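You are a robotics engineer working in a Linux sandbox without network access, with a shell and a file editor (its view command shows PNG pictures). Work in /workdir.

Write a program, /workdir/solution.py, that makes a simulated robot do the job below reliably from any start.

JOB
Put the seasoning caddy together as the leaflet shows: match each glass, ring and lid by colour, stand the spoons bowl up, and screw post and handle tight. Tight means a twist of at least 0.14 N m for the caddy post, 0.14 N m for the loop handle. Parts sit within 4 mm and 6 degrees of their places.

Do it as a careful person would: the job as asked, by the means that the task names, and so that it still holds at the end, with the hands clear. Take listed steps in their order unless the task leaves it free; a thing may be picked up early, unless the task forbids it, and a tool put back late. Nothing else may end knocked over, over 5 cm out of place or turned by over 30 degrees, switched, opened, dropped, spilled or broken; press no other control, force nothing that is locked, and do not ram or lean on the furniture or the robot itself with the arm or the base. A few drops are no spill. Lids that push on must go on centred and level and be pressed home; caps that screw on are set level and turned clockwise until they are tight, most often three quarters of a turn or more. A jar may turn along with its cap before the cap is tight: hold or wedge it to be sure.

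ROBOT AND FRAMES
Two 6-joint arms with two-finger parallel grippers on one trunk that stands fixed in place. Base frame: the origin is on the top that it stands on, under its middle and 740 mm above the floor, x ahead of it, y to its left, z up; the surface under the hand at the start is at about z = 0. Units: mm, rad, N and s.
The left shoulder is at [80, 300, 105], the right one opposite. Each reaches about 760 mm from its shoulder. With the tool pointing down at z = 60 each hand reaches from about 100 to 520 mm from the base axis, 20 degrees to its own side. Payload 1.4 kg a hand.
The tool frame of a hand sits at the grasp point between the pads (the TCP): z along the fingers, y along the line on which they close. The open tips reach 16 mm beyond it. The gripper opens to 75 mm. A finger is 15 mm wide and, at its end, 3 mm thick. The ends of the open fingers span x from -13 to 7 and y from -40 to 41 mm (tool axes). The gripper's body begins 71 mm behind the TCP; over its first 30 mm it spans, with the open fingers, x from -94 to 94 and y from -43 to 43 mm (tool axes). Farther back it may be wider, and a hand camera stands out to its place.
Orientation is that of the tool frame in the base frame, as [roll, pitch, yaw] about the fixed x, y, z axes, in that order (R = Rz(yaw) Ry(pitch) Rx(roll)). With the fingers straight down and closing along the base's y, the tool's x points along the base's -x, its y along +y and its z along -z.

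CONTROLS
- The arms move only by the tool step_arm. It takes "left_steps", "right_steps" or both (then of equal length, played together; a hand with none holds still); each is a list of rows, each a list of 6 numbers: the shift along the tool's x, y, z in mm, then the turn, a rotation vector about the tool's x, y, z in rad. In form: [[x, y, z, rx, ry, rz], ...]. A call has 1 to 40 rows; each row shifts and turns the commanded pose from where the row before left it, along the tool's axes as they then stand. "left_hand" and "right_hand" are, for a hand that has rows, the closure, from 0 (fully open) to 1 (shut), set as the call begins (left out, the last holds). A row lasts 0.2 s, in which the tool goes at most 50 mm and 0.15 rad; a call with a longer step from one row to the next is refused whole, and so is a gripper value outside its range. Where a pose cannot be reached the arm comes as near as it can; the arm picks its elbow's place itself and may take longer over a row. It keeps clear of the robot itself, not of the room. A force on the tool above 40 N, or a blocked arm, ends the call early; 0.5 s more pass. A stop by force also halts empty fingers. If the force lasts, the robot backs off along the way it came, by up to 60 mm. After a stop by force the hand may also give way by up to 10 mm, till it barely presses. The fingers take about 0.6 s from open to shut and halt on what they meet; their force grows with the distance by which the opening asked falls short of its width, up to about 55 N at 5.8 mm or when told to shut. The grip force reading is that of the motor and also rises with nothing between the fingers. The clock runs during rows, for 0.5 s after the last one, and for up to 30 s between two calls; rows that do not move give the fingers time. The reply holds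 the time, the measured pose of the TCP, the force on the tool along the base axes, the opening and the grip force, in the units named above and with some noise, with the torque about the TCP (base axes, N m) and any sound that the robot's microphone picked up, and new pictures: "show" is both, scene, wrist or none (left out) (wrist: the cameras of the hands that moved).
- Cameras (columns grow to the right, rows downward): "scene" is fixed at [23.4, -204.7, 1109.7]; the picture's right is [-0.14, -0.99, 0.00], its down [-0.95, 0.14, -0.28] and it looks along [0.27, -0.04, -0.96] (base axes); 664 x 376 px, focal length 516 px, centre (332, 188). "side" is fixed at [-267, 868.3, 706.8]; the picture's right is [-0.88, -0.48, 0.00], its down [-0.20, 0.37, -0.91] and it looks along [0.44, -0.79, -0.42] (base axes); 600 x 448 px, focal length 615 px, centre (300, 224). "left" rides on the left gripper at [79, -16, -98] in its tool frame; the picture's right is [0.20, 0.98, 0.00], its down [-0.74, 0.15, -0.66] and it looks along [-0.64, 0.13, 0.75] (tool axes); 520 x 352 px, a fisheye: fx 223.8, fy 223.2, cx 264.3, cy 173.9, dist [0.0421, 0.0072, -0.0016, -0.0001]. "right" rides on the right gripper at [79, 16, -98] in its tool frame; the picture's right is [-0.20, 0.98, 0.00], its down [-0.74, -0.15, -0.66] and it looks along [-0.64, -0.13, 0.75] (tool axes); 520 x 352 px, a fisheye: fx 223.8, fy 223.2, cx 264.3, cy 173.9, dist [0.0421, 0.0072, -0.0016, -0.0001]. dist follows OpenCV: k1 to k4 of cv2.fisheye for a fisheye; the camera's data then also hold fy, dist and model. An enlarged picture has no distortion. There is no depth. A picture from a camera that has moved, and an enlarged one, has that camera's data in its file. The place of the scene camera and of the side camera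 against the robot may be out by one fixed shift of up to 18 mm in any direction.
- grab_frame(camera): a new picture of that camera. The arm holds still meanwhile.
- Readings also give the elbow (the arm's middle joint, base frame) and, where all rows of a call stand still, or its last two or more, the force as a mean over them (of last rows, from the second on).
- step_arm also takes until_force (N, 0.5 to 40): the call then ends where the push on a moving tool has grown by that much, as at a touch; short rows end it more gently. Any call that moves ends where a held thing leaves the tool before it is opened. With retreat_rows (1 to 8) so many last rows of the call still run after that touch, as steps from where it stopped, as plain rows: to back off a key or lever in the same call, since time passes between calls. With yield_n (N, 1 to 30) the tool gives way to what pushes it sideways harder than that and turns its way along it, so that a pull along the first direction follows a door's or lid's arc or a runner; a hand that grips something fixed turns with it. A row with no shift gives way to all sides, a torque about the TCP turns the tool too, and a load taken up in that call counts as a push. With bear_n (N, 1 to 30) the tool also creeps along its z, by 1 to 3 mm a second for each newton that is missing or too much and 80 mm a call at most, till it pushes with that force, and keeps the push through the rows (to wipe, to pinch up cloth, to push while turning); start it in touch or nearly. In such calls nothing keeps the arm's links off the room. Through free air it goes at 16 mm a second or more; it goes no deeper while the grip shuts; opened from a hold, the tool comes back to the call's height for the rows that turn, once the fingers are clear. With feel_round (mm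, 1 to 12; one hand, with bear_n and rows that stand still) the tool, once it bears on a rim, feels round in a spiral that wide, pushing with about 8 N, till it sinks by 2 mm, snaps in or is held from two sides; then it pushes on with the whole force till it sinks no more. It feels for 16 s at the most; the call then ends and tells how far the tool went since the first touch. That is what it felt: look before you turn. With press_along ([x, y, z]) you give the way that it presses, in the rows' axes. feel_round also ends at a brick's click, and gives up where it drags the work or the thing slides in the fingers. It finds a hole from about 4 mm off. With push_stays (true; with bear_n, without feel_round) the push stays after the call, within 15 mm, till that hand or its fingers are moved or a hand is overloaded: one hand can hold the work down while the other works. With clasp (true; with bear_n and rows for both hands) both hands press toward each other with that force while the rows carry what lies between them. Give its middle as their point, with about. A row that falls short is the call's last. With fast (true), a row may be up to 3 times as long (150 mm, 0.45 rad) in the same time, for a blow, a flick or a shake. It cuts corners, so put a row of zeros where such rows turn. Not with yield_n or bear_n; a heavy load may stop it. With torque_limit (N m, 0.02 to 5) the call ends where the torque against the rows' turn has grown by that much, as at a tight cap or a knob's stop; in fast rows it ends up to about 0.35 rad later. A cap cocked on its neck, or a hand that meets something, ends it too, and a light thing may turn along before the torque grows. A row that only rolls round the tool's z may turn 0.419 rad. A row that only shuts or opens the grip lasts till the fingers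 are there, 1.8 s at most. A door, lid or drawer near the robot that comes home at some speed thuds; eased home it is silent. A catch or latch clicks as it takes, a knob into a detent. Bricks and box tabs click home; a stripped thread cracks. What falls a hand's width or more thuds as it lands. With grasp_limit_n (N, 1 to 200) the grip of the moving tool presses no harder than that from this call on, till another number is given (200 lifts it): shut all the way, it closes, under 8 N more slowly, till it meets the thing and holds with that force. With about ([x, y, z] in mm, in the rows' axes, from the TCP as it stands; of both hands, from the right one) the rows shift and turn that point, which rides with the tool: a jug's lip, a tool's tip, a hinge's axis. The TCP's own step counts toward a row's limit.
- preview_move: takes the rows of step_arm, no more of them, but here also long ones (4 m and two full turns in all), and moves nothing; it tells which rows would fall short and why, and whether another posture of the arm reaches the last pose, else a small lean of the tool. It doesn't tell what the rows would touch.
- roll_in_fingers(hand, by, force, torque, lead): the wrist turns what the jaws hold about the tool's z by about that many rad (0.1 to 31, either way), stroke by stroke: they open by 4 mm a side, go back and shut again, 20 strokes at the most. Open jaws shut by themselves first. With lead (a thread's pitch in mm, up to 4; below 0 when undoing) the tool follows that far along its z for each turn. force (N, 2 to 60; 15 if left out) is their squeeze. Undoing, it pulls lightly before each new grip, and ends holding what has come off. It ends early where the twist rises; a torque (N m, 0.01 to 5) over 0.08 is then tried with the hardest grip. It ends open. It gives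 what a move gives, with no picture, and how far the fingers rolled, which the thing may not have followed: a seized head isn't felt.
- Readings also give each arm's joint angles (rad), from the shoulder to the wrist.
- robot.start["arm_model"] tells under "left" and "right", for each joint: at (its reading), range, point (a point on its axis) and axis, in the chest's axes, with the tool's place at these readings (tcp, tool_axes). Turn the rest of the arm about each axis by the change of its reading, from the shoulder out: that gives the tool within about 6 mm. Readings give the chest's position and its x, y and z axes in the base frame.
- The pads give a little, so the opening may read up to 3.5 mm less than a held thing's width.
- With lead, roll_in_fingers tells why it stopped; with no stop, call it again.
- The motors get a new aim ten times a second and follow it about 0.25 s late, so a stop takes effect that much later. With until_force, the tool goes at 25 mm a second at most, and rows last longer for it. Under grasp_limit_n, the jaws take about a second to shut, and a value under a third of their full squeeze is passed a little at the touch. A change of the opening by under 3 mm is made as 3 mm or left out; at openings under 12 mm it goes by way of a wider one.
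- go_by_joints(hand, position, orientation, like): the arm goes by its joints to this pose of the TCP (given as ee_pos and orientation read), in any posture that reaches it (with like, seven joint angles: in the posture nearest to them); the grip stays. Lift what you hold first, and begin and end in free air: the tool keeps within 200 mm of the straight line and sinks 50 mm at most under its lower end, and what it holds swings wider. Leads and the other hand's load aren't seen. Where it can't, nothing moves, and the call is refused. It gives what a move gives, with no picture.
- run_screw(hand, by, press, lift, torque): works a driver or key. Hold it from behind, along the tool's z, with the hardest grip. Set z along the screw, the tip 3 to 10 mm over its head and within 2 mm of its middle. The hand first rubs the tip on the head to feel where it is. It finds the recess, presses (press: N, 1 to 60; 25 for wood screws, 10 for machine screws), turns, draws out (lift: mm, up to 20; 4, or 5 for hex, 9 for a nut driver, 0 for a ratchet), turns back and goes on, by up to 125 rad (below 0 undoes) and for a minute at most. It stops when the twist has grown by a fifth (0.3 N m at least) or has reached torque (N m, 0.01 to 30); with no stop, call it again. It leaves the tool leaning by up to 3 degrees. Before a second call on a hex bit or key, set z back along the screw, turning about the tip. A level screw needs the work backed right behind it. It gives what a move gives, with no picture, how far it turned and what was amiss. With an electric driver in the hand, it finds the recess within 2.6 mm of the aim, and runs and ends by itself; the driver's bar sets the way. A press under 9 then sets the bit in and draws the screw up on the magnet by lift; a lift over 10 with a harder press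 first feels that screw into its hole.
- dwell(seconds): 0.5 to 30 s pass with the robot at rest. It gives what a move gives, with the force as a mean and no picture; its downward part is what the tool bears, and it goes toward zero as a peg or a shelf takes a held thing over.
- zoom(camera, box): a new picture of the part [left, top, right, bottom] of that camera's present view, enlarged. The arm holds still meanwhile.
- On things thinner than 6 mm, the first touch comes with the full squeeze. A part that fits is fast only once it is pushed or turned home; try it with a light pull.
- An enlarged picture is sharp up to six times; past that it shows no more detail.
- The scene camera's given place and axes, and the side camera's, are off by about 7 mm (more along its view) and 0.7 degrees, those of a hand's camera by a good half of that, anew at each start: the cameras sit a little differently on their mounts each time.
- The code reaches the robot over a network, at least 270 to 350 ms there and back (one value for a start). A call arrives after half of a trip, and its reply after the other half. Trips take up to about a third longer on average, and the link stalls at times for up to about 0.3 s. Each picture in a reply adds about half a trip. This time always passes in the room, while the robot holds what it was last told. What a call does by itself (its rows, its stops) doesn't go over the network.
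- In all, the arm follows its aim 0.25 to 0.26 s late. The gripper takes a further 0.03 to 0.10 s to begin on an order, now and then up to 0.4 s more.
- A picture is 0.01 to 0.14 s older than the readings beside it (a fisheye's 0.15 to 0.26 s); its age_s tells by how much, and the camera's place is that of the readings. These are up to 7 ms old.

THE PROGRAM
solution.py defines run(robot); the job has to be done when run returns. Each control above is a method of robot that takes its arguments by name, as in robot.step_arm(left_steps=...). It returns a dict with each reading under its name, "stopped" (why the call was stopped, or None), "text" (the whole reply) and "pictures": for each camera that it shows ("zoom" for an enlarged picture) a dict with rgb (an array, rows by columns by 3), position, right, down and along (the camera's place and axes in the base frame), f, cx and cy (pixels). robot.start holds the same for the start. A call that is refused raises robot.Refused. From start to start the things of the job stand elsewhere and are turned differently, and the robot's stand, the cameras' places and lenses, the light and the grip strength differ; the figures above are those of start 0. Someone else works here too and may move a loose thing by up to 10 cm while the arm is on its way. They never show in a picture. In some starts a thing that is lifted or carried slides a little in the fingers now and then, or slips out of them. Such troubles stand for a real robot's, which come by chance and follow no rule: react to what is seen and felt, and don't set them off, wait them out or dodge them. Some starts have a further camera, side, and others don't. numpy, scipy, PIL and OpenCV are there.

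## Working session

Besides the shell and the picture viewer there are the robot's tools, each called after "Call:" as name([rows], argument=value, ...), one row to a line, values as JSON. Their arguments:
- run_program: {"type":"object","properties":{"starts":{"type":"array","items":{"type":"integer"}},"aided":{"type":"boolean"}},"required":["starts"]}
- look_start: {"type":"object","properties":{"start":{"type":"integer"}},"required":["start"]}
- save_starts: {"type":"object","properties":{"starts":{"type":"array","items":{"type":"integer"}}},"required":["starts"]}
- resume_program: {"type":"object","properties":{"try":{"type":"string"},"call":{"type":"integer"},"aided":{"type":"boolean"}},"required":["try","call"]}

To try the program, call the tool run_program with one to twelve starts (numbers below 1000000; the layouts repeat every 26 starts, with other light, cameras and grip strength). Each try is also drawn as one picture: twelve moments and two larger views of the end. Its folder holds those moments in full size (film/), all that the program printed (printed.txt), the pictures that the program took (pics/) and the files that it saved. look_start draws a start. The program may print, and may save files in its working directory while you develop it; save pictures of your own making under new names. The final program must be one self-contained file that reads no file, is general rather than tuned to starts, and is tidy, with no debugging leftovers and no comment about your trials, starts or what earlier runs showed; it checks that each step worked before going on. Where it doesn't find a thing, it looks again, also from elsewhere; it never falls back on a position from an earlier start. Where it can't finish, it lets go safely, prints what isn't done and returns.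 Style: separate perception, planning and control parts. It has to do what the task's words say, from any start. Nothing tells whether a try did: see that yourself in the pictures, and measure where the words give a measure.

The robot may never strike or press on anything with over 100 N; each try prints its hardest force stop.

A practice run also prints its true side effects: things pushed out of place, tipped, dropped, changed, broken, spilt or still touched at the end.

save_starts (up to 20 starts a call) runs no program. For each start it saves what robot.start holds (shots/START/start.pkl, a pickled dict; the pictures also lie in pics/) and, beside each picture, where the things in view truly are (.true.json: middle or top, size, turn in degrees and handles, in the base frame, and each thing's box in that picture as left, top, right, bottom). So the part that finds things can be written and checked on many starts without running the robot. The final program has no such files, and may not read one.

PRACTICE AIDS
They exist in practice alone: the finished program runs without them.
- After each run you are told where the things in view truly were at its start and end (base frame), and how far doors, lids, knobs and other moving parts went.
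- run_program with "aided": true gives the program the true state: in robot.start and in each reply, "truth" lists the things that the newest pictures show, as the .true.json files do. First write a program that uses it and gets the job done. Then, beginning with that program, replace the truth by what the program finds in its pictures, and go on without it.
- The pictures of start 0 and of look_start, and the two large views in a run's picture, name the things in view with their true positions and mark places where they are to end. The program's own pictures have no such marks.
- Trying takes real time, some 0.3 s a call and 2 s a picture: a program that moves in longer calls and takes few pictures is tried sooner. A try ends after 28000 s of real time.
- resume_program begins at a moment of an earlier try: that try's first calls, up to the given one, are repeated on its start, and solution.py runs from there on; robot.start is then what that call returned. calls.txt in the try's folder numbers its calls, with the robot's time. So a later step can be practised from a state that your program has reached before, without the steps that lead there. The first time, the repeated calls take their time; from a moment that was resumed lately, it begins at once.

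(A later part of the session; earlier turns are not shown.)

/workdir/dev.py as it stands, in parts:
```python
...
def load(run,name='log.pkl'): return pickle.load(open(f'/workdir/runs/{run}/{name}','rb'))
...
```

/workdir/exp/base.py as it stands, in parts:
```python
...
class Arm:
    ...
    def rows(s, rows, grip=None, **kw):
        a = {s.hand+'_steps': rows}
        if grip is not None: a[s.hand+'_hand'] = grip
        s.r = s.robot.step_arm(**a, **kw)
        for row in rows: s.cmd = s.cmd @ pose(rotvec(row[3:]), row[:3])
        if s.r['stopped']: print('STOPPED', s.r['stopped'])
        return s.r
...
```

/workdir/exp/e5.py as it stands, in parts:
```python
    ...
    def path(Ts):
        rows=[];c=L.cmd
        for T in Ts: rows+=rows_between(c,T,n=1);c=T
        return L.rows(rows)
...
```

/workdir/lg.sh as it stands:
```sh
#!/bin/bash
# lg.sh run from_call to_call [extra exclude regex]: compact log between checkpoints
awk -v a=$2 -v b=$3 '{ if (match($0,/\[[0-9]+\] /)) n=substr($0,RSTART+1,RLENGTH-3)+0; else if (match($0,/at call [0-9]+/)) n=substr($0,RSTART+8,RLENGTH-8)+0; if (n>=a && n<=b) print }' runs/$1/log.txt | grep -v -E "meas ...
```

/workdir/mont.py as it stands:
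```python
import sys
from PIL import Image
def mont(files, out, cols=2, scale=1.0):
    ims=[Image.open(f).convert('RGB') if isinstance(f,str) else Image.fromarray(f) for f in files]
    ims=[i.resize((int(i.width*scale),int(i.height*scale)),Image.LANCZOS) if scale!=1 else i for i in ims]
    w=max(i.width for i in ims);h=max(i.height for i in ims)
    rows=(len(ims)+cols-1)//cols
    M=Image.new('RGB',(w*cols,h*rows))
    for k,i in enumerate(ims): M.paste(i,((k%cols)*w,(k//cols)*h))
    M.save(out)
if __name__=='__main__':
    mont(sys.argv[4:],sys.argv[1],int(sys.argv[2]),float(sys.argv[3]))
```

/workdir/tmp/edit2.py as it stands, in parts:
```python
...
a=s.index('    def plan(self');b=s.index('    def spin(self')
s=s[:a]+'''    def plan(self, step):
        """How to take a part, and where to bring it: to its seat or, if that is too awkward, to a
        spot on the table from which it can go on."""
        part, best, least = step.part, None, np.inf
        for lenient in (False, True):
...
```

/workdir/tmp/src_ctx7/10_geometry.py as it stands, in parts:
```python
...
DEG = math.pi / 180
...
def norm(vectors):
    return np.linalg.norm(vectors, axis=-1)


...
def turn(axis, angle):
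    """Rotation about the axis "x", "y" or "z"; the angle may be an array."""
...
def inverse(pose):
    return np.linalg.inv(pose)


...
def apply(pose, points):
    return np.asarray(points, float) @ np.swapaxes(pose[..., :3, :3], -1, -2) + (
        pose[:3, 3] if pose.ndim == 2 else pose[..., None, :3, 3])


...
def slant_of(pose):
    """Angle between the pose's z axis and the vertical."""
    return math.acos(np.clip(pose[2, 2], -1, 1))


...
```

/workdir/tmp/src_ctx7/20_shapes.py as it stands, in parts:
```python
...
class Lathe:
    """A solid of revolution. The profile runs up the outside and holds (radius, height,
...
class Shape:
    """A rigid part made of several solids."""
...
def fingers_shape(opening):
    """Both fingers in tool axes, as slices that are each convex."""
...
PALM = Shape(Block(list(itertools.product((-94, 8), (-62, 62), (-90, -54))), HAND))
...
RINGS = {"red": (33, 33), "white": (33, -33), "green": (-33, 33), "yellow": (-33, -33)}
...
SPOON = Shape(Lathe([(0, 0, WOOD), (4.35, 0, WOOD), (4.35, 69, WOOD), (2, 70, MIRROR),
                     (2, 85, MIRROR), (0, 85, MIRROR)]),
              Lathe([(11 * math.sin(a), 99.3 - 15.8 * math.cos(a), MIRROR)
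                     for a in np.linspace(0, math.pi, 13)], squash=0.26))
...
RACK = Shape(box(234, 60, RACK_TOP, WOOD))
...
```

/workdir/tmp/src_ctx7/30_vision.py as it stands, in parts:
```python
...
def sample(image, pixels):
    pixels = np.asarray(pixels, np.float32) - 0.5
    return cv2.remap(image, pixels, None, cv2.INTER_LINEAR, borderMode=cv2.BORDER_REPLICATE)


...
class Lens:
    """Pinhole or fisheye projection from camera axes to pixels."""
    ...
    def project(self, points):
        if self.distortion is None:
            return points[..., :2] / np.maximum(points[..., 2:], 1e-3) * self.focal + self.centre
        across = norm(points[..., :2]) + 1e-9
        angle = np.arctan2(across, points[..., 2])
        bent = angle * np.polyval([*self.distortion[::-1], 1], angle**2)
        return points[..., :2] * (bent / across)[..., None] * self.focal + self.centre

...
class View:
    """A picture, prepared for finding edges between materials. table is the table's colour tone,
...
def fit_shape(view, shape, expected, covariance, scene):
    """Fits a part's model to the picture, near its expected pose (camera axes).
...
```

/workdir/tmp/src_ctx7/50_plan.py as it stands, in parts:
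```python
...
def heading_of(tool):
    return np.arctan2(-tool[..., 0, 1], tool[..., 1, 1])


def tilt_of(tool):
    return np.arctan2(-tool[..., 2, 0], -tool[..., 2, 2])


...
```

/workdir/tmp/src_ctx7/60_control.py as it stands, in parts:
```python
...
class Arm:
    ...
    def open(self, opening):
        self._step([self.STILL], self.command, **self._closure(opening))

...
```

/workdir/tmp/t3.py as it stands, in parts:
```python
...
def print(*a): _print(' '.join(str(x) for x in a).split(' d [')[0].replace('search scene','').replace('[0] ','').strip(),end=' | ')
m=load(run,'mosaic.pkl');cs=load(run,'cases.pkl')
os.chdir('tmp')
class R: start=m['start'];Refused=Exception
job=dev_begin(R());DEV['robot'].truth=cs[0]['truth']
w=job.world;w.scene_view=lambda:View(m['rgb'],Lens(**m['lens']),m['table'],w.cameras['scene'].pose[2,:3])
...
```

View /workdir/tmp/o.jpg

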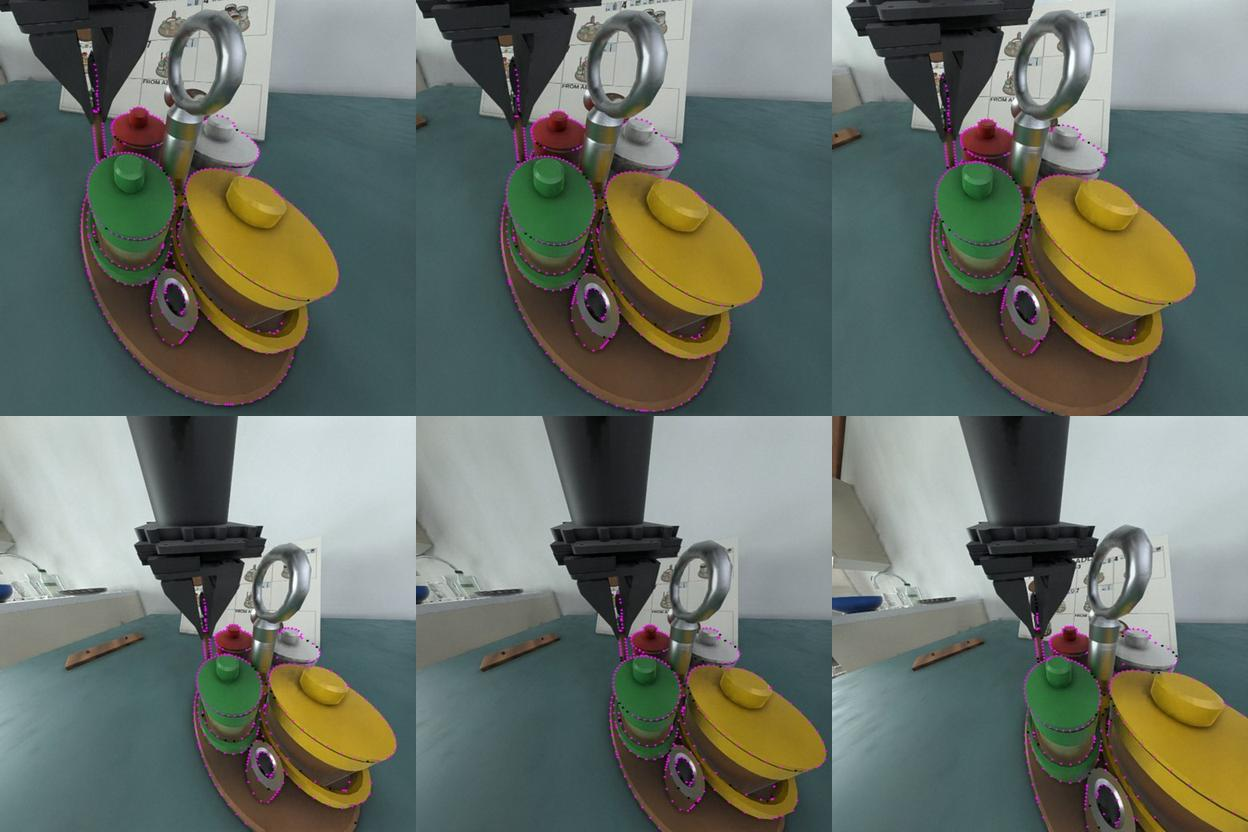

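```bash
cd /workdir && cat > tmp/t7.py <<'EOF'
import os;os.environ['OMP_NUM_THREADS']=os.environ['OPENBLAS_NUM_THREADS']='1'
exec(open('dev.py').read())
import glob
for f in sorted(glob.glob('runs/02[1-9]_*/cases.pkl')):
    cs=pickle.load(open(f,'rb'));rows={}
    for c in cs:
        if not c['name'].startswith('spoon ') or 'rack' in c['name'] or c['cam']=='scene' or not c['truth']: continue
        P=c['poses'][c['name']];cen=apply(P,[0,0,57.5]);ts=[t for t in c['truth'] if 'spoon' in t['name']]
        if not ts: continue
        t=min(ts,key=lambda t:norm(cen-t['centre']));e=cen-t['centre']
        fr=[x for x in c['truth'] if 'frame' in x['name']];near=norm(cen[:2]-c['poses']['ring frame'][:2,3])<100
        if not(near and fr and c['opening']<10): continue
        e0=apply(c['poses']['ring frame'],[0,0,26])-fr[0]['centre'];e=e-e0
        tool=c['camera']@inverse(c['mount']);h=heading_of(tool);e=turn('z',-h)[:3,:3]@e
        loc=apply(inverse(tool)@P,[0,0,65]);rel=inverse(c['poses']['ring frame'])@P
        rows.setdefault(c['name'],[]).append((c['n'],e,loc,t['tilt'],slant_of(P)/DEG,rel[:3,3],tilt_of(tool)/DEG))
    print(f.split('/')[1])
    for k,v in rows.items():
        pre=[r for r in v if r[5][2]>38][:4]
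        if pre: r=pre[-1];print('  ',k,r[0],'err',r[1].round(1),'first',pre[0][1].round(1),'grip',r[2].round(1),'t%.0f s%.1f'%r[3:5],'tube',r[5][:2].round(),'tilt %.0f'%r[6],'n',len(v))
EOF
python3 tmp/t7.py
```

```text
021_start1
   spoon 4 510 err [1.8 1.3 0.3] first [ 3.6  1.  -0.6] grip [-1.9 -0.3  9.5] t1 s0.4 tube [61. -1.] tilt 39 n 6
   spoon 3 546 err [ 0.5  0.1 -1.6] first [-1.3  0.3 -1. ] grip [-1.3 -0.2  9.3] t1 s0.4 tube [-0. 63.] tilt 24 n 3
   spoon 2 570 err [ 1.4 -1.9 -1.3] first [ 1.5 -2.8 -1. ] grip [ 0.3 -0.1  9.6] t1 s0.5 tube [ -1. -65.] tilt 29 n 6
   spoon 1 595 err [ 1.  -2.6 -1.9] first [ 0.4 -3.4 -1.6] grip [-0.9 -0.3  8.2] t0 s0.3 tube [-65.  -0.] tilt 30 n 4
021_start12
021_start2
021_start6
   spoon 4 561 err [ 0.   0.7 -0. ] first [-1.   0.2  1. ] grip [-2.7  0.2  6.1] t1 s0.1 tube [ 1. 65.] tilt 28 n 4
   spoon 3 584 err [ 0.4 -0.3 -0.3] first [ 0.8 -0.3 -1.2] grip [-1.5 -0.1  8.3] t1 s0.3 tube [64. -0.] tilt 34 n 4
   spoon 2 621 err [ 0.2  0.3 -0.8] first [ 0.3  0.3 -0.1] grip [-3.9 -0.2  5.4] t1 s0.2 tube [-64.  -1.] tilt 29 n 4
   spoon 1 639 err [ 1.8 -0.1 -0.8] first [ 1.5 -0.5 -1.2] grip [ 0.1 -0.3  8.3] t1 s0.5 tube [  0. -64.] tilt 23 n 3
022_start0
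   spoon 4 353 err [ 1.5 -2.   1.1] first [ 0.1 -2.7  0.9] grip [-0.   0.3  9. ] t16 s3.1 tube [78.  7.] tilt 22 n 31
022_start12
   spoon 4 324 err [ 3.  -0.4  0.9] first [ 3.5 -0.5  2.3] grip [ 3.5 -0.2 12. ] t4 s0.7 tube [65. -0.] tilt 19 n 5
   spoon 2 399 err [-0.8  0.2  0.9] first [-0.6  0.9  1. ] grip [ 0.3  0.3 10.4] t2 s0.2 tube [ -0. -64.] tilt 23 n 3
022_start3
022_start5
   spoon 4 328 err [ 0.8  3.  -0.6] first [0.2 2.4 1. ] grip [ 2.7  0.1 14.7] t1 s0.7 tube [64. -0.] tilt 14 n 5
   spoon 2 372 err [ 2.8 -0.1 -0.7] first [ 3.3  0.2 -1. ] grip [-0.8  0.  11. ] t1 s0.0 tube [  0. -64.] tilt 18 n 4
023_start12
023_start3
023_start5
   spoon 4 654 err [ 2.1  2.3 -1.3] first [ 3.4  3.1 -1.8] grip [-0.2 -0.  10.2] t2 s0.7 tube [65.  1.] tilt 27 n 3
   spoon 3 679 err [-0.7  0.2 -1. ] first [-1.3 -0.7 -0.8] grip [ 0.   0.  12.9] t1 s0.2 tube [-1. 64.] tilt 22 n 5
   spoon 2 703 err [ 4.3  0.8 -2.1] first [ 5.3  1.2 -2.1] grip [-1.4  0.   9.5] t1 s0.3 tube [  1. -63.] tilt 27 n 4
   spoon 1 723 err [-0.2 -2.7 -0.2] first [-1.1 -3.9 -0.7] grip [-1.6  0.  11. ] t1 s0.2 tube [-64.  -0.] tilt 28 n 3
023_start9
   spoon 4 606 err [1.1 0.7 1.1] first [0.1 0.9 0.6] grip [-2.   0.1 10.5] t3 s0.4 tube [65.  0.] tilt 12 n 4
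   spoon 3 634 err [ 2.3 -0.2  0.2] first [ 1.2 -0.3 -0.9] grip [-2.3 -0.  10.7] t2 s0.4 tube [ 3. 65.] tilt 27 n 6
   spoon 2 659 err [ 0.8 -0.4 -0.8] first [ 2.1 -1.3 -1. ] grip [-1.8 -0.  11.7] t1 s0.3 tube [  0. -63.] tilt 17 n 3
   spoon 1 683 err [ 1.1 -1.1 -1.2] first [ 0.7 -1.4 -1. ] grip [-1.  -0.  11.1] t2 s0.3 tube [-63.   1.] tilt 22 n 6
024_start10
   spoon 3 714 err [ 3.1  0.4 -1.4] first [ 1.6  1.2 -1. ] grip [ 0.4 -0.4 10.3] t1 s0.0 tube [-0. 64.] tilt 35 n 5
   spoon 1 767 err [ 5.  -0.7 -2. ] first [ 5.4 -0.4 -3.4] grip [ 2.6 -0.5  8.2] t1 s0.2 tube [63.  1.] tilt 25 n 6
   spoon 2 817 err [-0.6 -3.5  0.1] first [ 0.9 -3.8  0.2] grip [-8.   0.   9.7] t1 s0.2 tube [ -2. -63.] tilt 61 n 7
024_start4
   spoon 4 731 err [ 0.3 -0.6 -0.6] first [ 0.7 -0.4 -1.2] grip [ 2.2 -0.1 12.5] t1 s0.2 tube [62.  1.] tilt 35 n 6
   spoon 2 798 err [ 4.4 -0.9 -2.9] first [ 4.  -0.9 -3.1] grip [ 0.8 -0.   9.6] t9 s2.5 tube [-3. 78.] tilt 24 n 36
   spoon 1 952 err [ 3.6 -0.4 -1.7] first [ 4.   0.1 -0.7] grip [ 3.  -0.2 11.1] t0 s0.2 tube [-65.   1.] tilt 24 n 4
024_start7
   spoon 4 892 err [ 0.4 -0.2 -0.7] first [ 1.8 -0.3 -0.4] grip [-0.  -0.1 11.7] t0 s0.2 tube [63. -2.] tilt 34 n 6
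   spoon 3 921 err [ 3.4 -0.9 -1.4] first [ 2.3 -1.4 -0.3] grip [-1.1 -0.2  9. ] t1 s0.1 tube [-4. 64.] tilt 29 n 6
   spoon 2 975 err [ 0.2 -0.7 -0.2] first [-0.3 -0.1 -0.2] grip [ 2.7  0.  10. ] t1 s0.2 tube [ -0. -64.] tilt 20 n 3
   spoon 1 997 err [ 2.6 -0.6 -1.2] first [ 2.4 -0.3 -1. ] grip [-1.4 -0.1 10.1] t0 s0.2 tube [-65.  -0.] tilt 24 n 4
024_start8
   spoon 4 735 err [ 0.2  0.  -0.8] first [ 0.6 -0.  -1. ] grip [-1.4 -0.   9.4] t0 s0.2 tube [64.  2.] tilt 29 n 6
   spoon 3 762 err [ 3.9 -1.3 -1.8] first [ 3.4 -1.4 -2.1] grip [ 0.7 -0.2 10.6] t0 s0.2 tube [ 2. 65.] tilt 33 n 6
   spoon 2 788 err [ 0.6  0.  -1.2] first [ 0.4 -0.4 -0.7] grip [ 1.8  0.  11.9] t0 s0.2 tube [  0. -64.] tilt 19 n 4
   spoon 1 833 err [ 1.1  0.4 -0.3] first [0.9 0.2 0.7] grip [ 0.8  0.1 11.5] t1 s0.1 tube [-64.   1.] tilt 29 n 3
```

```bash
cd /workdir && for r in runs/02[134]_*; do echo -n "$(basename $r): "; awk '/^pick/{n=$2" "$3; if($2=="spoon") printf " [%s", $3; sp=($2=="spoon")} /^pressed/{if(sp) printf " %s",$3}' $r/log.txt; echo; done; W=170 ./lg.sh 024_start10 752 774 "lid:|foot:|rack" | cut -c1-150
```

```text
021_start1:  [4 20.6 [3 16.8 [2 16.5 [1 17.2
021_start12: 
021_start2: 
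021_start6:  [4 17.5 [3 20.3 [2 18.3 [1 16.9
023_start12: 
023_start3: 
023_start5:  [4 15.9 [3 23.3 [2 18.8 [1 17.7
023_start9:  [4 13.9 [3 23.6 [2 20.1 [1 20.6
024_start10:  [4 [3 23.4 [2 [1 19.0 [2 33.2 21.2
024_start4:  [4 21.7 [3 [2 32.2 31.6 31.4 32.8 33.5 33.6 31.1 30.4 29.3 32.5 30.6 28.9 32.4 29.9 28.3 20.2 [1 21.5
024_start7:  [4 15.2 [3 14.5 [2 [2 15.5 [1 19.2
024_start8:  [4 19.5 [3 22.7 [2 20.1 [1 [1 20.3
 [756] right spoon 1: q 0.80 d [-0.3 -0.8 1.7] [0.1 1.2 -0.1] m3 s0.7 T[250 -423 104] y-73 t1 err[10.8 2.3 1.9]
 [759] right ring frame: q 0.70 d [-0.3 -0. -0.1] [0.2 0. -0.1] m3 s0.6 T[330 24 42] y-90 t0 err[-5. 10.7 -0.]
 [759] right spoon 1: q 0.69 d [-0.1 -1.4 -0.1] [0.3 -0.8 -0.2] m3 s1.7 T[413 16 133] y73 t2 err[-2.2 15.4 -3.4]
offset [21.74 -7.28 53.82] s1.7
 [762] right ring frame: q 0.58 d [-0.2 -0. -0.2] [0.2 -0. -0.2] m3 s0.6 T[330 24 42] y-90 t0 err[-5. 10.6 -0.]
 [762] right spoon 1: q 0.61 d [0.3 1.4 -0.] [-0.5 1.3 0.4] m3 s0.4 T[390 24 117] y75 t1 err[-2.4 14.5 -2.7]
offset [-1.42 1.66 38.57] s0.4
 [765] right ring frame: q 0.60 d [-0.1 -0. -0.2] [0.1 -0. -0.2] m2 s0.6 T[330 24 42] y-90 t0 err[-5.1 10.6 -0.]
 [765] right spoon 1: q 0.62 d [0.4 1.4 -0.] [-0.4 1.2 0.2] m2 s0.3 T[392 24 121] y75 t1 err[-2.1 15.1 -3.3]
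offset [1.36 2.53 41.9] s0.3
 [767] right ring frame: q 0.61 d [-0.1 -0.1 -0.2] [0.2 -0. -0.1] m2 s0.6 T[330 24 42] y-90 t0 err[-5.1 10.6 -0.]
 [767] right spoon 1: q 0.62 d [0.1 0.3 1.1] [-0.2 0.4 -0.] m2 s0.2 T[390 23 120] y74 t1 err[-2.2 14.8 -2.]
offset [-0.95 1.1 42.18] s0.2
 [769] right ring frame: q 0.62 d [-0.1 0.1 -0.3] [0.2 -0. -0.1] m2 s0.6 T[330 24 42] y-90 t0 err[-5.1 10.6 -0.]
 [769] right spoon 1: q 0.60 d [0.1 -0. 0.7] [-0.1 -0. 0.1] m1 s0.2 T[391 23 121] y74 t1 err[-3.1 14.4 -2.5]
offset [-0.5 0.56 42.78] s0.2
 [771] right ring frame: q 0.70 d [-0.1 -0.2 0.1] [0.1 -0. -0.1] m2 s0.6 T[330 24 42] y-90 t0 err[-5.1 10.6 -0.]
 [771] right spoon 1: q 0.60 d [0.1 0.4 0.7] [0.1 -0.2 0.1] m2 s0.3 T[392 24 97] y75 t1 err[-3. 14.7 -2.2]
offset [0.45 1.66 19.03] s0.3
pressed to 19.0
 [774] right ring frame: q 0.66 d [0. -0. -0.3] [0. 0. 0.2] m1 s0.6 T[330 24 42] y-90 t0 err[-5.1 10.7 -0.]
 [774] right spoon 1: q 0.71 d [-1.2 0.3 0.1] [-1.4 -0.1 12.5] m5 s1.9 T[393 23 78] y75 t0 err[-3.4 14.2 -2.3]
offset [-0.89 0.53 0.02] s1.9
== checkpoint 13 spoon 4 at call 774, clock 1815.0, real 2349
Trouble: no hand can bring the spoon 4 to its place.
```

```bash
cd /workdir && python3 - <<'EOF'
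s=open('tmp/t7.py').read()
s=s.replace("e0=apply(c['poses']['ring frame'],[0,0,26])-fr[0]['centre'];e=e-e0","""A=[];B=[]
        for nm,hh,key in [(k+' lid',14.5,k+' lid') for k in RINGS]+[('ring frame',26,'frame'),('foot',40,'foot'),('red glass',38,'chilli'),('white glass',38,'sugar'),('yellow glass',38,'fish'),('green glass',38,'vinegar'),('loop handle',39,'handle')]:
            tt=[x for x in c['truth'] if key in x['name']];a=apply(c['poses'][nm],[0,0,hh])
            if tt and norm(a[:2]-cen[:2])<160: A.append(a);B.append(tt[0]['centre'])
        A=np.array(A);B=np.array(B,float)
        if len(A)<6: continue
        Rr=Rotation.align_vectors(B-B.mean(0),A-A.mean(0))[0].as_matrix();e=Rr@(cen-A.mean(0))+B.mean(0)-t['centre']""")
s=s.replace("if pre: r=pre[-1];print(","if pre: r=pre[-1];print(").replace("'grip',r[2].round(1),","").replace("    print(f.split('/')[1])","    if rows: print(f.split('/')[1])")
open('tmp/t7.py','w').write(s)
EOF
python3 tmp/t7.py
```

```text
021_start1
   spoon 4 510 err [2.9 1.7 0.9] first [1.6 0.2 0.1] t1 s0.4 tube [61. -1.] tilt 39 n 6
   spoon 3 546 err [ 2.5 -0.7 -1.4] first [ 1.3 -0.9 -0.7] t1 s0.4 tube [-0. 63.] tilt 24 n 3
   spoon 2 570 err [ 1.2 -0.8 -1. ] first [ 1.1 -1.2 -0.7] t1 s0.5 tube [ -1. -65.] tilt 29 n 6
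   spoon 1 595 err [ 2.1 -1.4 -1.9] first [ 1.5 -2.2 -1.5] t0 s0.3 tube [-65.  -0.] tilt 30 n 4
021_start6
   spoon 4 561 err [-1.2  1.6  0. ] first [-2.6  1.3  1.1] t1 s0.1 tube [ 1. 65.] tilt 28 n 4
   spoon 3 584 err [ 1.6  0.2 -0. ] first [ 2.4  0.4 -0.8] t1 s0.3 tube [64. -0.] tilt 34 n 4
   spoon 2 621 err [ 0.6 -0.6 -1.2] first [ 0.8 -0.8 -0.5] t1 s0.2 tube [-64.  -1.] tilt 29 n 4
   spoon 1 639 err [ 2.6 -0.7 -1. ] first [ 2.5 -1.2 -1.4] t1 s0.5 tube [  0. -64.] tilt 23 n 3
022_start12
   spoon 2 396 err [-0.9  1.1  1. ] first [-0.9  1.1  1. ] t2 s0.7 tube [  2. -84.] tilt 23 n 1
022_start5
   spoon 2 372 err [ 0.6 -0.1 -0.7] first [ 0.4 -0.1 -0.9] t1 s0.0 tube [  0. -64.] tilt 18 n 4
023_start5
   spoon 4 654 err [ 0.8 -0.1 -0.5] first [ 1.6  0.1 -0.8] t2 s0.7 tube [65.  1.] tilt 27 n 3
   spoon 3 679 err [ 0.9  0.2 -1.1] first [ 0.8 -0.7 -1. ] t1 s0.2 tube [-1. 64.] tilt 22 n 5
   spoon 2 703 err [ 1.5 -0.2 -1.6] first [ 1.1 -0.2 -1.5] t1 s0.3 tube [  1. -63.] tilt 27 n 4
   spoon 1 723 err [ 0.6 -0.3 -0.8] first [-0.1 -0.8 -1.5] t1 s0.2 tube [-64.  -0.] tilt 28 n 3
023_start9
   spoon 4 606 err [1.  0.1 1.7] first [0.  0.3 1.3] t3 s0.4 tube [65.  0.] tilt 12 n 4
   spoon 3 634 err [ 2.5 -0.3  0.2] first [ 1.5 -0.4 -1.1] t2 s0.4 tube [ 3. 65.] tilt 27 n 6
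   spoon 2 659 err [ 0.4 -0.  -0.4] first [ 1.3 -0.3 -0.4] t1 s0.3 tube [  0. -63.] tilt 17 n 3
   spoon 1 683 err [ 1.  -0.5 -1.6] first [ 0.7 -0.5 -1.7] t2 s0.3 tube [-63.   1.] tilt 22 n 6
024_start10
   spoon 3 714 err [ 4.3 -0.7 -1. ] first [ 3.6 -0.1 -0.7] t1 s0.0 tube [-0. 64.] tilt 35 n 5
   spoon 1 767 err [ 2.  -1.2 -0.9] first [ 1.4 -0.9 -2. ] t1 s0.2 tube [63.  1.] tilt 25 n 6
   spoon 2 817 err [-1.  -0.2 -0.1] first [ 0.4  0.6 -0. ] t1 s0.2 tube [ -2. -63.] tilt 61 n 7
024_start4
   spoon 4 731 err [ 0.9 -0.3  0.1] first [ 1.3 -0.  -0.4] t1 s0.2 tube [62.  1.] tilt 35 n 6
   spoon 2 798 err [ 4.1 -0.5 -2.9] first [ 3.5 -0.4 -3.2] t9 s2.5 tube [-3. 78.] tilt 24 n 36
   spoon 1 952 err [ 2.2 -0.5 -2.5] first [ 2.3  0.  -1.7] t0 s0.2 tube [-65.   1.] tilt 24 n 4
024_start7
   spoon 4 892 err [ 1.8 -0.1 -0.4] first [ 1.6 -0.9  0. ] t0 s0.2 tube [63. -2.] tilt 34 n 6
   spoon 3 921 err [ 3.5 -1.  -1.3] first [ 2.  -1.2 -0.1] t1 s0.1 tube [-4. 64.] tilt 29 n 6
   spoon 2 975 err [ 0.4 -0.7 -0.2] first [-0.3 -0.2 -0.2] t1 s0.2 tube [ -0. -64.] tilt 20 n 3
   spoon 1 997 err [ 2.8 -0.7 -1.5] first [ 2.6 -0.2 -1.5] t0 s0.2 tube [-65.  -0.] tilt 24 n 4
024_start8
   spoon 4 735 err [ 0.8 -0.1 -0.3] first [ 1.7 -0.1 -0.6] t0 s0.2 tube [64.  2.] tilt 29 n 6
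   spoon 3 762 err [ 3.9 -1.2 -1.6] first [ 3.2 -1.1 -2. ] t0 s0.2 tube [ 2. 65.] tilt 33 n 6
   spoon 2 788 err [ 1.2  0.  -0.9] first [ 1.  -0.3 -0.4] t0 s0.2 tube [  0. -64.] tilt 19 n 4
   spoon 1 833 err [ 0.9 -0.  -0.5] first [ 0.5 -0.3  0.3] t1 s0.1 tube [-64.   1.] tilt 29 n 3
```

```bash
cd /workdir && ls runs/024_start4/pics | sed -n '1,6p'; ls runs/024_start4/pics | wc -l; python3 - <<'EOF'
import cv2,numpy as np
ims=[cv2.imread(f'/workdir/runs/024_start4/v{n:04d}.jpg') for n in (771,776,779)]
print([i.shape for i in ims])
out=[]
for im,box in zip(ims,[(110,60,410,520),(110,60,410,520),(30,0,230,306)]):
    c=im[box[1]:box[3],box[0]:box[2]];out.append(cv2.resize(c,(540,828),interpolation=cv2.INTER_CUBIC))
cv2.imwrite('/workdir/tmp/o.jpg',np.hstack(out))
EOF
```

```text
000_left.json
000_left.png
000_right.json
000_right.png
000_scene.json
000_scene.png
636
[(520, 520, 3), (520, 520, 3), (520, 520, 3)]
```

View /workdir/tmp/o.jpg

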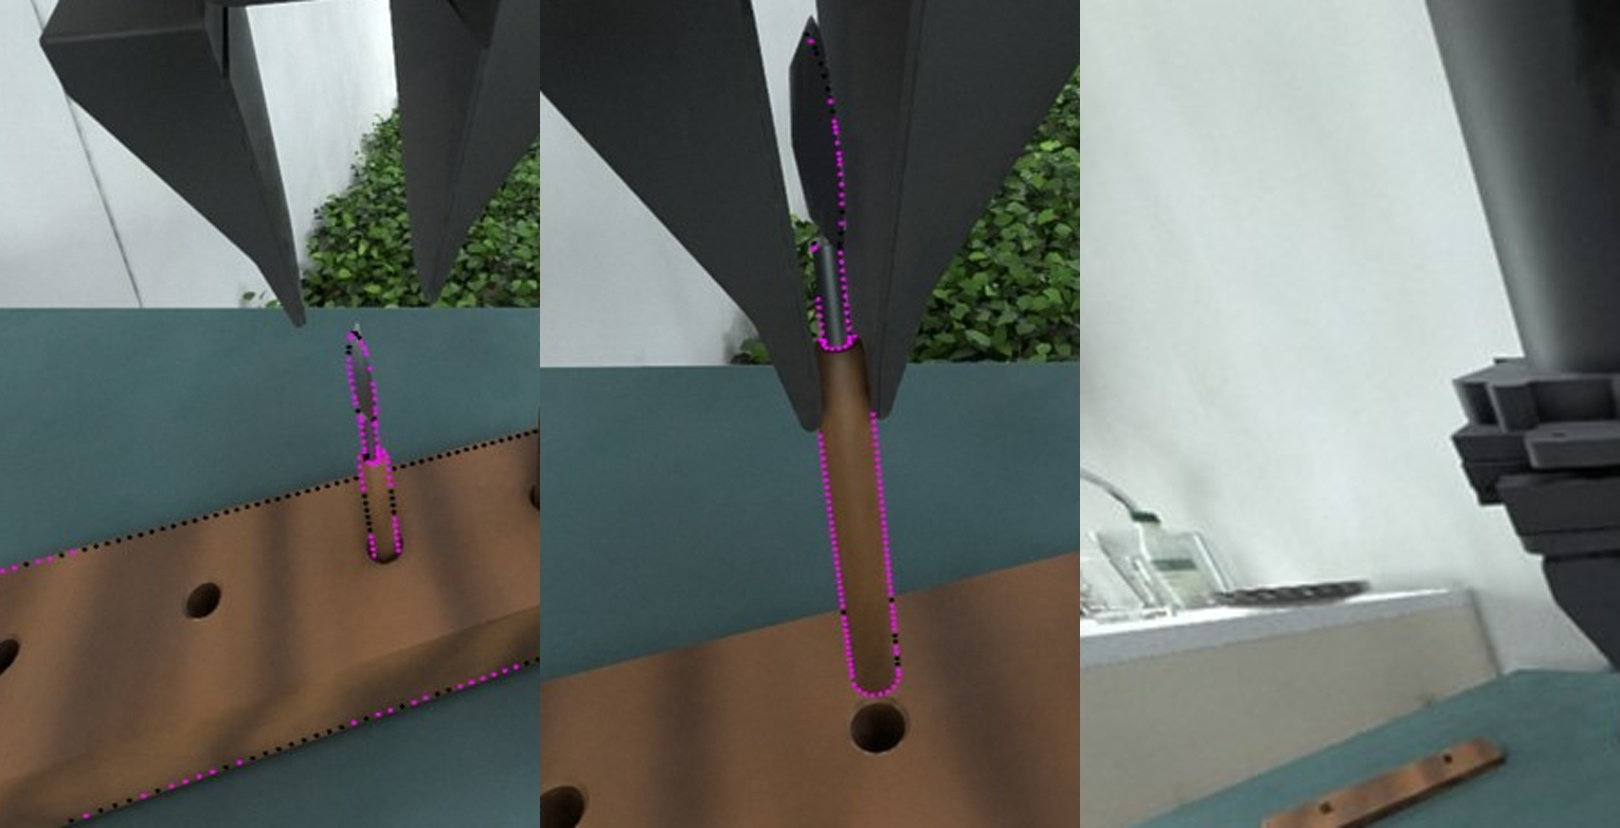

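```bash
cd /workdir && ls runs/024_start4/pics | grep png | tr '\n' ' ' | tail -c 600; echo; grep -n "spoon" runs/024_start10/log.txt | grep -E "slant (8|9)[0-9]" | cut -c1-60 | head -20; python3 - <<'EOF'
import pickle,json
d=json.load(open('/workdir/shots/0/pics/000_scene.true.json'))
for t in (d if isinstance(d,list) else d['things']):
    if 'spoon' in t['name'] or 'lid' in t['name']: print(t);
EOF
```

```text
_zoom.png 905_zoom.png 907_zoom.png 910_zoom.png 913_zoom.png 918_zoom.png 921_zoom.png 924_zoom.png 926_zoom.png 928_zoom.png 930_zoom.png 933_zoom.png 936_zoom.png 947_zoom.png 950_zoom.png 952_zoom.png 957_zoom.png 961_scene.png 962_zoom.png 963_zoom.png 964_zoom.png 965_zoom.png 968_zoom.png 970_zoom.png 972_zoom.png 977_scene.png 978_zoom.png 979_zoom.png 980_zoom.png 981_zoom.png 982_scene.png 983_zoom.png 984_zoom.png 985_zoom.png 986_zoom.png 987_scene.png 988_zoom.png 989_zoom.png 990_zoom.png 991_zoom.png 992_scene.png 993_zoom.png 994_zoom.png 995_zoom.png 996_zoom.png 999_zoom.png 
864:   [741] search scene spoon 2: ok q 0.36 0.20 0.28 0.38 
865:   [744] search right spoon 2: ok q 0.80 0.45 0.12 0.12 
866:   [746] measure right spoon 2: ok q 0.83 d [0.1 0.1 0.3
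938:   [781] measure scene spoon 2: ok q 0.94 d [-2.6 -1.   
945:   [785] measure scene spoon 2: ok q 0.92 d [-1.6 -0.6  
952:   [789] measure scene spoon 2: ok q 0.92 d [-1.2 -0.6  
959:   [793] measure scene spoon 2: ok q 0.95 d [-1.1 -0.5  
966:   [797] measure scene spoon 2: ok q 0.94 d [-0.9 -0.3  
972:   [799] measure right spoon 2: ok q 0.79 d [-2.3  1.2 -
973:   [801] measure right spoon 2: ok q 0.72 d [ 0.6  0.7 -
976:   [807] measure right spoon 2: ok q 0.86 d [-0.2 -0.3  
{'name': 'red lid', 'centre': [505.0, -460.0, 15.0], 'size': [57.0, 57.0, 29.0], 'yaw': -60.0, 'tilt': 0, 'foot_top_z': [0.0, 29.0], 'box': [416, 98, 441, 121]}
{'name': 'seasoning spoon', 'centre': [267.0, -598.0, 63.0], 'size': [22.0, 9.0, 115.0], 'yaw': -95.0, 'tilt': 6, 'foot_top_z': [4.0, 121.0], 'box': [514, 186, 523, 199]}
{'name': 'white lid', 'centre': [386.0, -477.0, 15.0], 'size': [57.0, 57.0, 29.0], 'yaw': -60.0, 'tilt': 0, 'foot_top_z': [0.0, 29.0], 'box': [433, 144, 459, 169]}
{'name': 'seasoning spoon', 'centre': [324.0, -624.0, 63.0], 'size': [22.0, 9.0, 115.0], 'yaw': -111.0, 'tilt': 0, 'foot_top_z': [5.0, 120.0], 'box': [517, 156, 538, 173]}
{'name': 'yellow lid', 'centre': [114.0, 22.0, 15.0], 'size': [57.0, 57.0, 29.0], 'yaw': -107.0, 'tilt': 0, 'foot_top_z': [0.0, 29.0], 'box': [222, 297, 249, 325]}
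{'name': 'seasoning spoon', 'centre': [381.0, -644.0, 63.0], 'size': [22.0, 9.0, 115.0], 'yaw': -111.0, 'tilt': 0, 'foot_top_z': [5.0, 120.0], 'box': [521, 129, 541, 147]}
{'name': 'green lid', 'centre': [296.0, -481.0, 15.0], 'size': [57.0, 57.0, 29.0], 'yaw': -80.0, 'tilt': 0, 'foot_top_z': [0.0, 29.0], 'box': [442, 182, 469, 207]}
{'name': 'seasoning spoon', 'centre': [437.0, -665.0, 63.0], 'size': [22.0, 9.0, 115.0], 'yaw': -110.0, 'tilt': 0, 'foot_top_z': [5.0, 120.0], 'box': [524, 103, 544, 123]}
```

```bash
cd /workdir && python3 - <<'EOF'
import cv2,numpy as np
ims=[cv2.imread(f'/workdir/runs/{r}/v{n:04d}.jpg') for r,n in (('024_start4',766),('024_start10',746),('024_start10',801))]
cv2.imwrite('/workdir/tmp/o.jpg',np.hstack([cv2.resize(i,None,fx=1.1,fy=1.1,interpolation=cv2.INTER_CUBIC) for i in ims]))
EOF
ls runs/024_start4/pics | grep -E "^(7[5-9]|8[0-1])[0-9]_zoom.png" | tr '\n' ' '; grep -E "^76[0-9] " runs/024_start4/trace.txt | cut -c1-60
```

```text
752_zoom.png 758_zoom.png 764_zoom.png 770_zoom.png 772_zoom.png 777_zoom.png 780_zoom.png 783_zoom.png 786_zoom.png 789_zoom.png 791_zoom.png 793_zoom.png 797_zoom.png 800_zoom.png 802_zoom.png 807_zoom.png 817_zoom.png 818_zoom.png 819_zoom.png 760 zoom clock 1767.0 dt 0.0 real 1.2 cpu 0.0 scene
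761 zoom clock 1767.0 dt 0.0 real 1.0 cpu 0.0 scene
762 step_arm clock 1778.2 dt 11.2 real 6.2 cpu 4.5 right row
763 step_arm clock 1779.7 dt 1.5 real 0.9 cpu 0.0 right rows
764 zoom clock 1779.7 dt 0.0 real 1.2 cpu 0.0 right
765 step_arm clock 1786.5 dt 6.8 real 3.6 cpu 2.2 right rows
766 zoom clock 1786.5 dt 0.0 real 1.2 cpu 0.0 right
767 step_arm clock 1791.7 dt 5.2 real 3.0 cpu 1.9 right rows
768 step_arm clock 1794.7 dt 3.0 real 1.6 cpu 0.0 right rows
769 zoom clock 1794.7 dt 0.0 real 1.4 cpu 0.0 right
```

View /workdir/tmp/o.jpg

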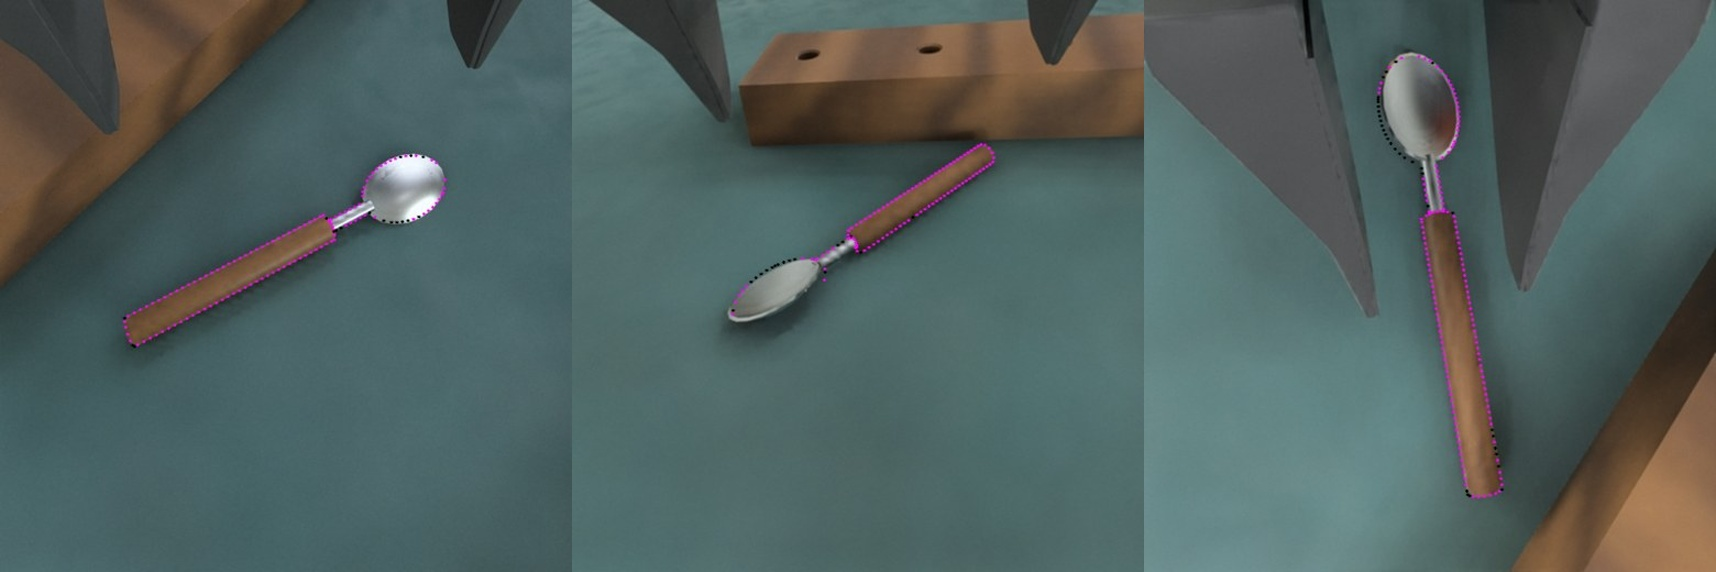

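```bash
cd /workdir && cat > tmp/pic.py <<'EOF'
import os,glob,re
def rawpic(run,n):
    calls=[int(l.split()[0]) for l in open(f'/workdir/runs/{run}/trace.txt') if l.split()[1] in('zoom','grab_frame')]
    files=sorted((f for f in glob.glob(f'/workdir/runs/{run}/pics/*.png') if not os.path.basename(f).startswith('000_')),key=lambda f:int(os.path.basename(f).split('_')[0]))
    assert len(files)==len(calls),(len(files),len(calls))
    return cv2.imread(files[calls.index(n)])[...,::-1].copy()
EOF
cat > tmp/t8.py <<'EOF'
exec(open('dev.py').read());exec(open('tmp/pic.py').read())
rows=[]
for run,n in (('024_start4',766),('024_start10',801),('024_start10',799)):
    c=[c for c in pickle.load(open(f'runs/{run}/cases.pkl','rb')) if c['n']==n and 'spoon' in c['name']][0]
    im=rawpic(run,n);L=Lens(**c['lens']);pose=c['pose'];k=12
    zz,xx=np.meshgrid(np.arange(-6,122,1/k),np.arange(-14,14,1/k))
    px=L.project(apply(pose,np.c_[xx.ravel(),0*xx.ravel(),zz.ravel()])).reshape(*xx.shape,2)
    o=sample(im,px)
    for z in (0,69,70,85,115): cv2.line(o,((z+6)*k,0),((z+6)*k,90),(255,255,0),1)
    for x in (-4.35,4.35): cv2.line(o,(0,int((x+14)*k)),(60,int((x+14)*k)),(255,255,0),1)
    rows.append(o);print(inverse(pose)[:3,3], c['poses'][c['name']][:3,3])
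cv2.imwrite('tmp/o.jpg',np.vstack(rows)[...,::-1])
EOF
python3 tmp/t8.py
```

```text
[-59.21 202.24  34.57] [ 324.09 -415.73    3.31]
[ 25.35 150.26  41.09] [ 343.82 -349.17    4.54]
[ 16.92 201.91  79.51] [ 343.95 -349.27    4.64]
```

View /workdir/tmp/o.jpg

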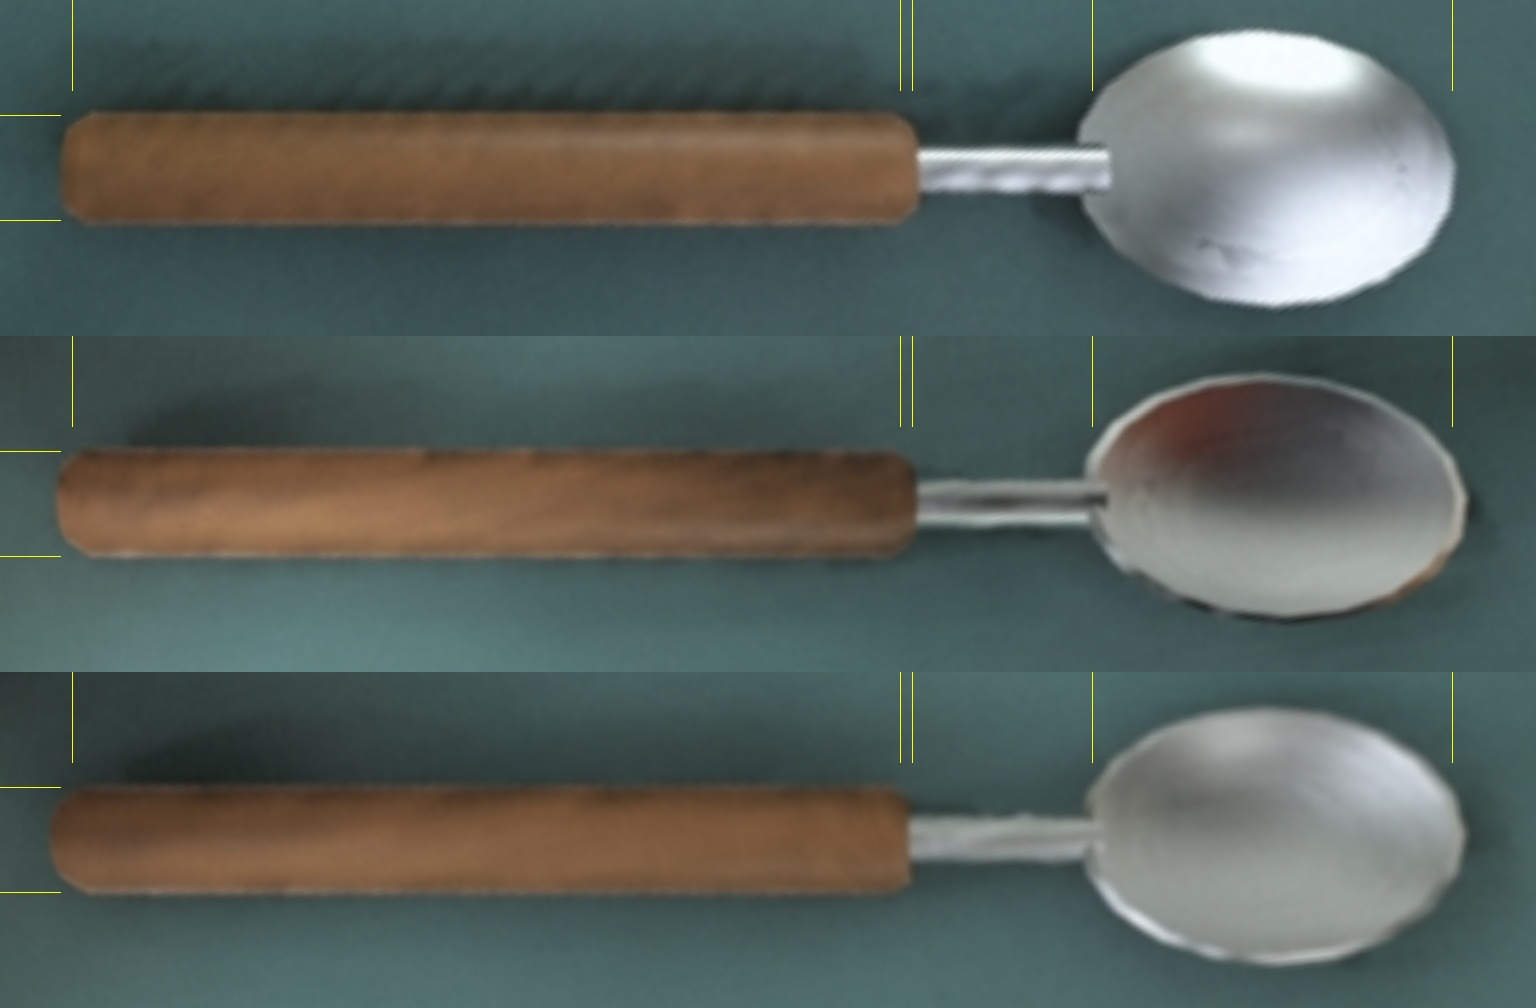

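```bash
cd /workdir && cat > tmp/t9.py <<'EOF'
import os;os.environ['OMP_NUM_THREADS']=os.environ['OPENBLAS_NUM_THREADS']='1'
exec(open('dev.py').read());exec(open('tmp/pic.py').read())
def spoon(r=4.45,c=1.5,top=70,mid=99.4,half=15.8,sq=.26):
    return Shape(Lathe([(0,0,WOOD),(r-c,0,WOOD),(r,c,WOOD),(r,top-c,WOOD),(r-c,top,WOOD),(1.85,top,MIRROR),(1.85,85,MIRROR),(0,85,MIRROR)]),
      Lathe([(11*math.sin(a),mid-half*math.cos(a),MIRROR) for a in np.linspace(0,math.pi,13)],squash=sq))
models=dict(old=SPOON,new=spoon(),c2=spoon(c=2),r43=spoon(r=4.35))
data=[]
for f in sorted(glob.glob('runs/02[134]_*/cases.pkl')):
    run=f.split('/')[1];cs=pickle.load(open(f,'rb'));last={}
    for c in cs:
        if not c['name'].startswith('spoon ') or 'rack' in c['name'] or c['cam']=='scene': continue
        held=c['opening']<10
        if held and last.get(c['name']) is False and slant_of(c['poses'][c['name']])<.1:
            try: data.append((run,c,rawpic(run,c['n'])))
            except AssertionError: pass
        last[c['name']]=held
print(len(data))
for name,m in models.items():
    out=[]
    for run,c,im in data:
        v=View(im,Lens(**c['lens']),c['table'],c['camera'][2,:3]);tool=inverse(c['mount'])
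        sc=[(fingers_shape(c['opening']),tool),(PALM,tool),(RACK,inverse(c['camera'])@c['poses']['spoon rack'])]
        f=fit_shape(v,m,c['exp'],c['cov']*9,sc);W=c['camera'];h=heading_of(W@tool)
        d=(apply(W@f.pose,[[0,0,0],[0,0,65]])-apply(W@c['exp'],[[0,0,0],[0,0,65]]))@turn('z',h)[:3,:3]
        out.append(np.r_[d.ravel(),f.quality])
    out=np.array(out);print(name,'mean',out.mean(0).round(2),'sd',out.std(0).round(2))
EOF
python3 tmp/t9.py
```

```text
34
old mean [ 0.34 -0.22  1.58 -0.83 -0.01  1.56  0.88] sd [1.61 0.3  1.08 1.23 0.13 1.08 0.05]
new mean [ 1.66 -0.36  1.04  0.51 -0.22  1.01  0.84] sd [2.08 0.32 1.03 1.17 0.12 1.04 0.06]
c2 mean [ 1.82 -0.39  0.93  0.79 -0.26  0.88  0.83] sd [2.27 0.42 1.06 1.18 0.13 1.07 0.05]
r43 mean [-0.21 -0.11  1.48 -0.67 -0.05  1.46  0.86] sd [1.78 0.32 1.1  1.23 0.12 1.11 0.06]
```

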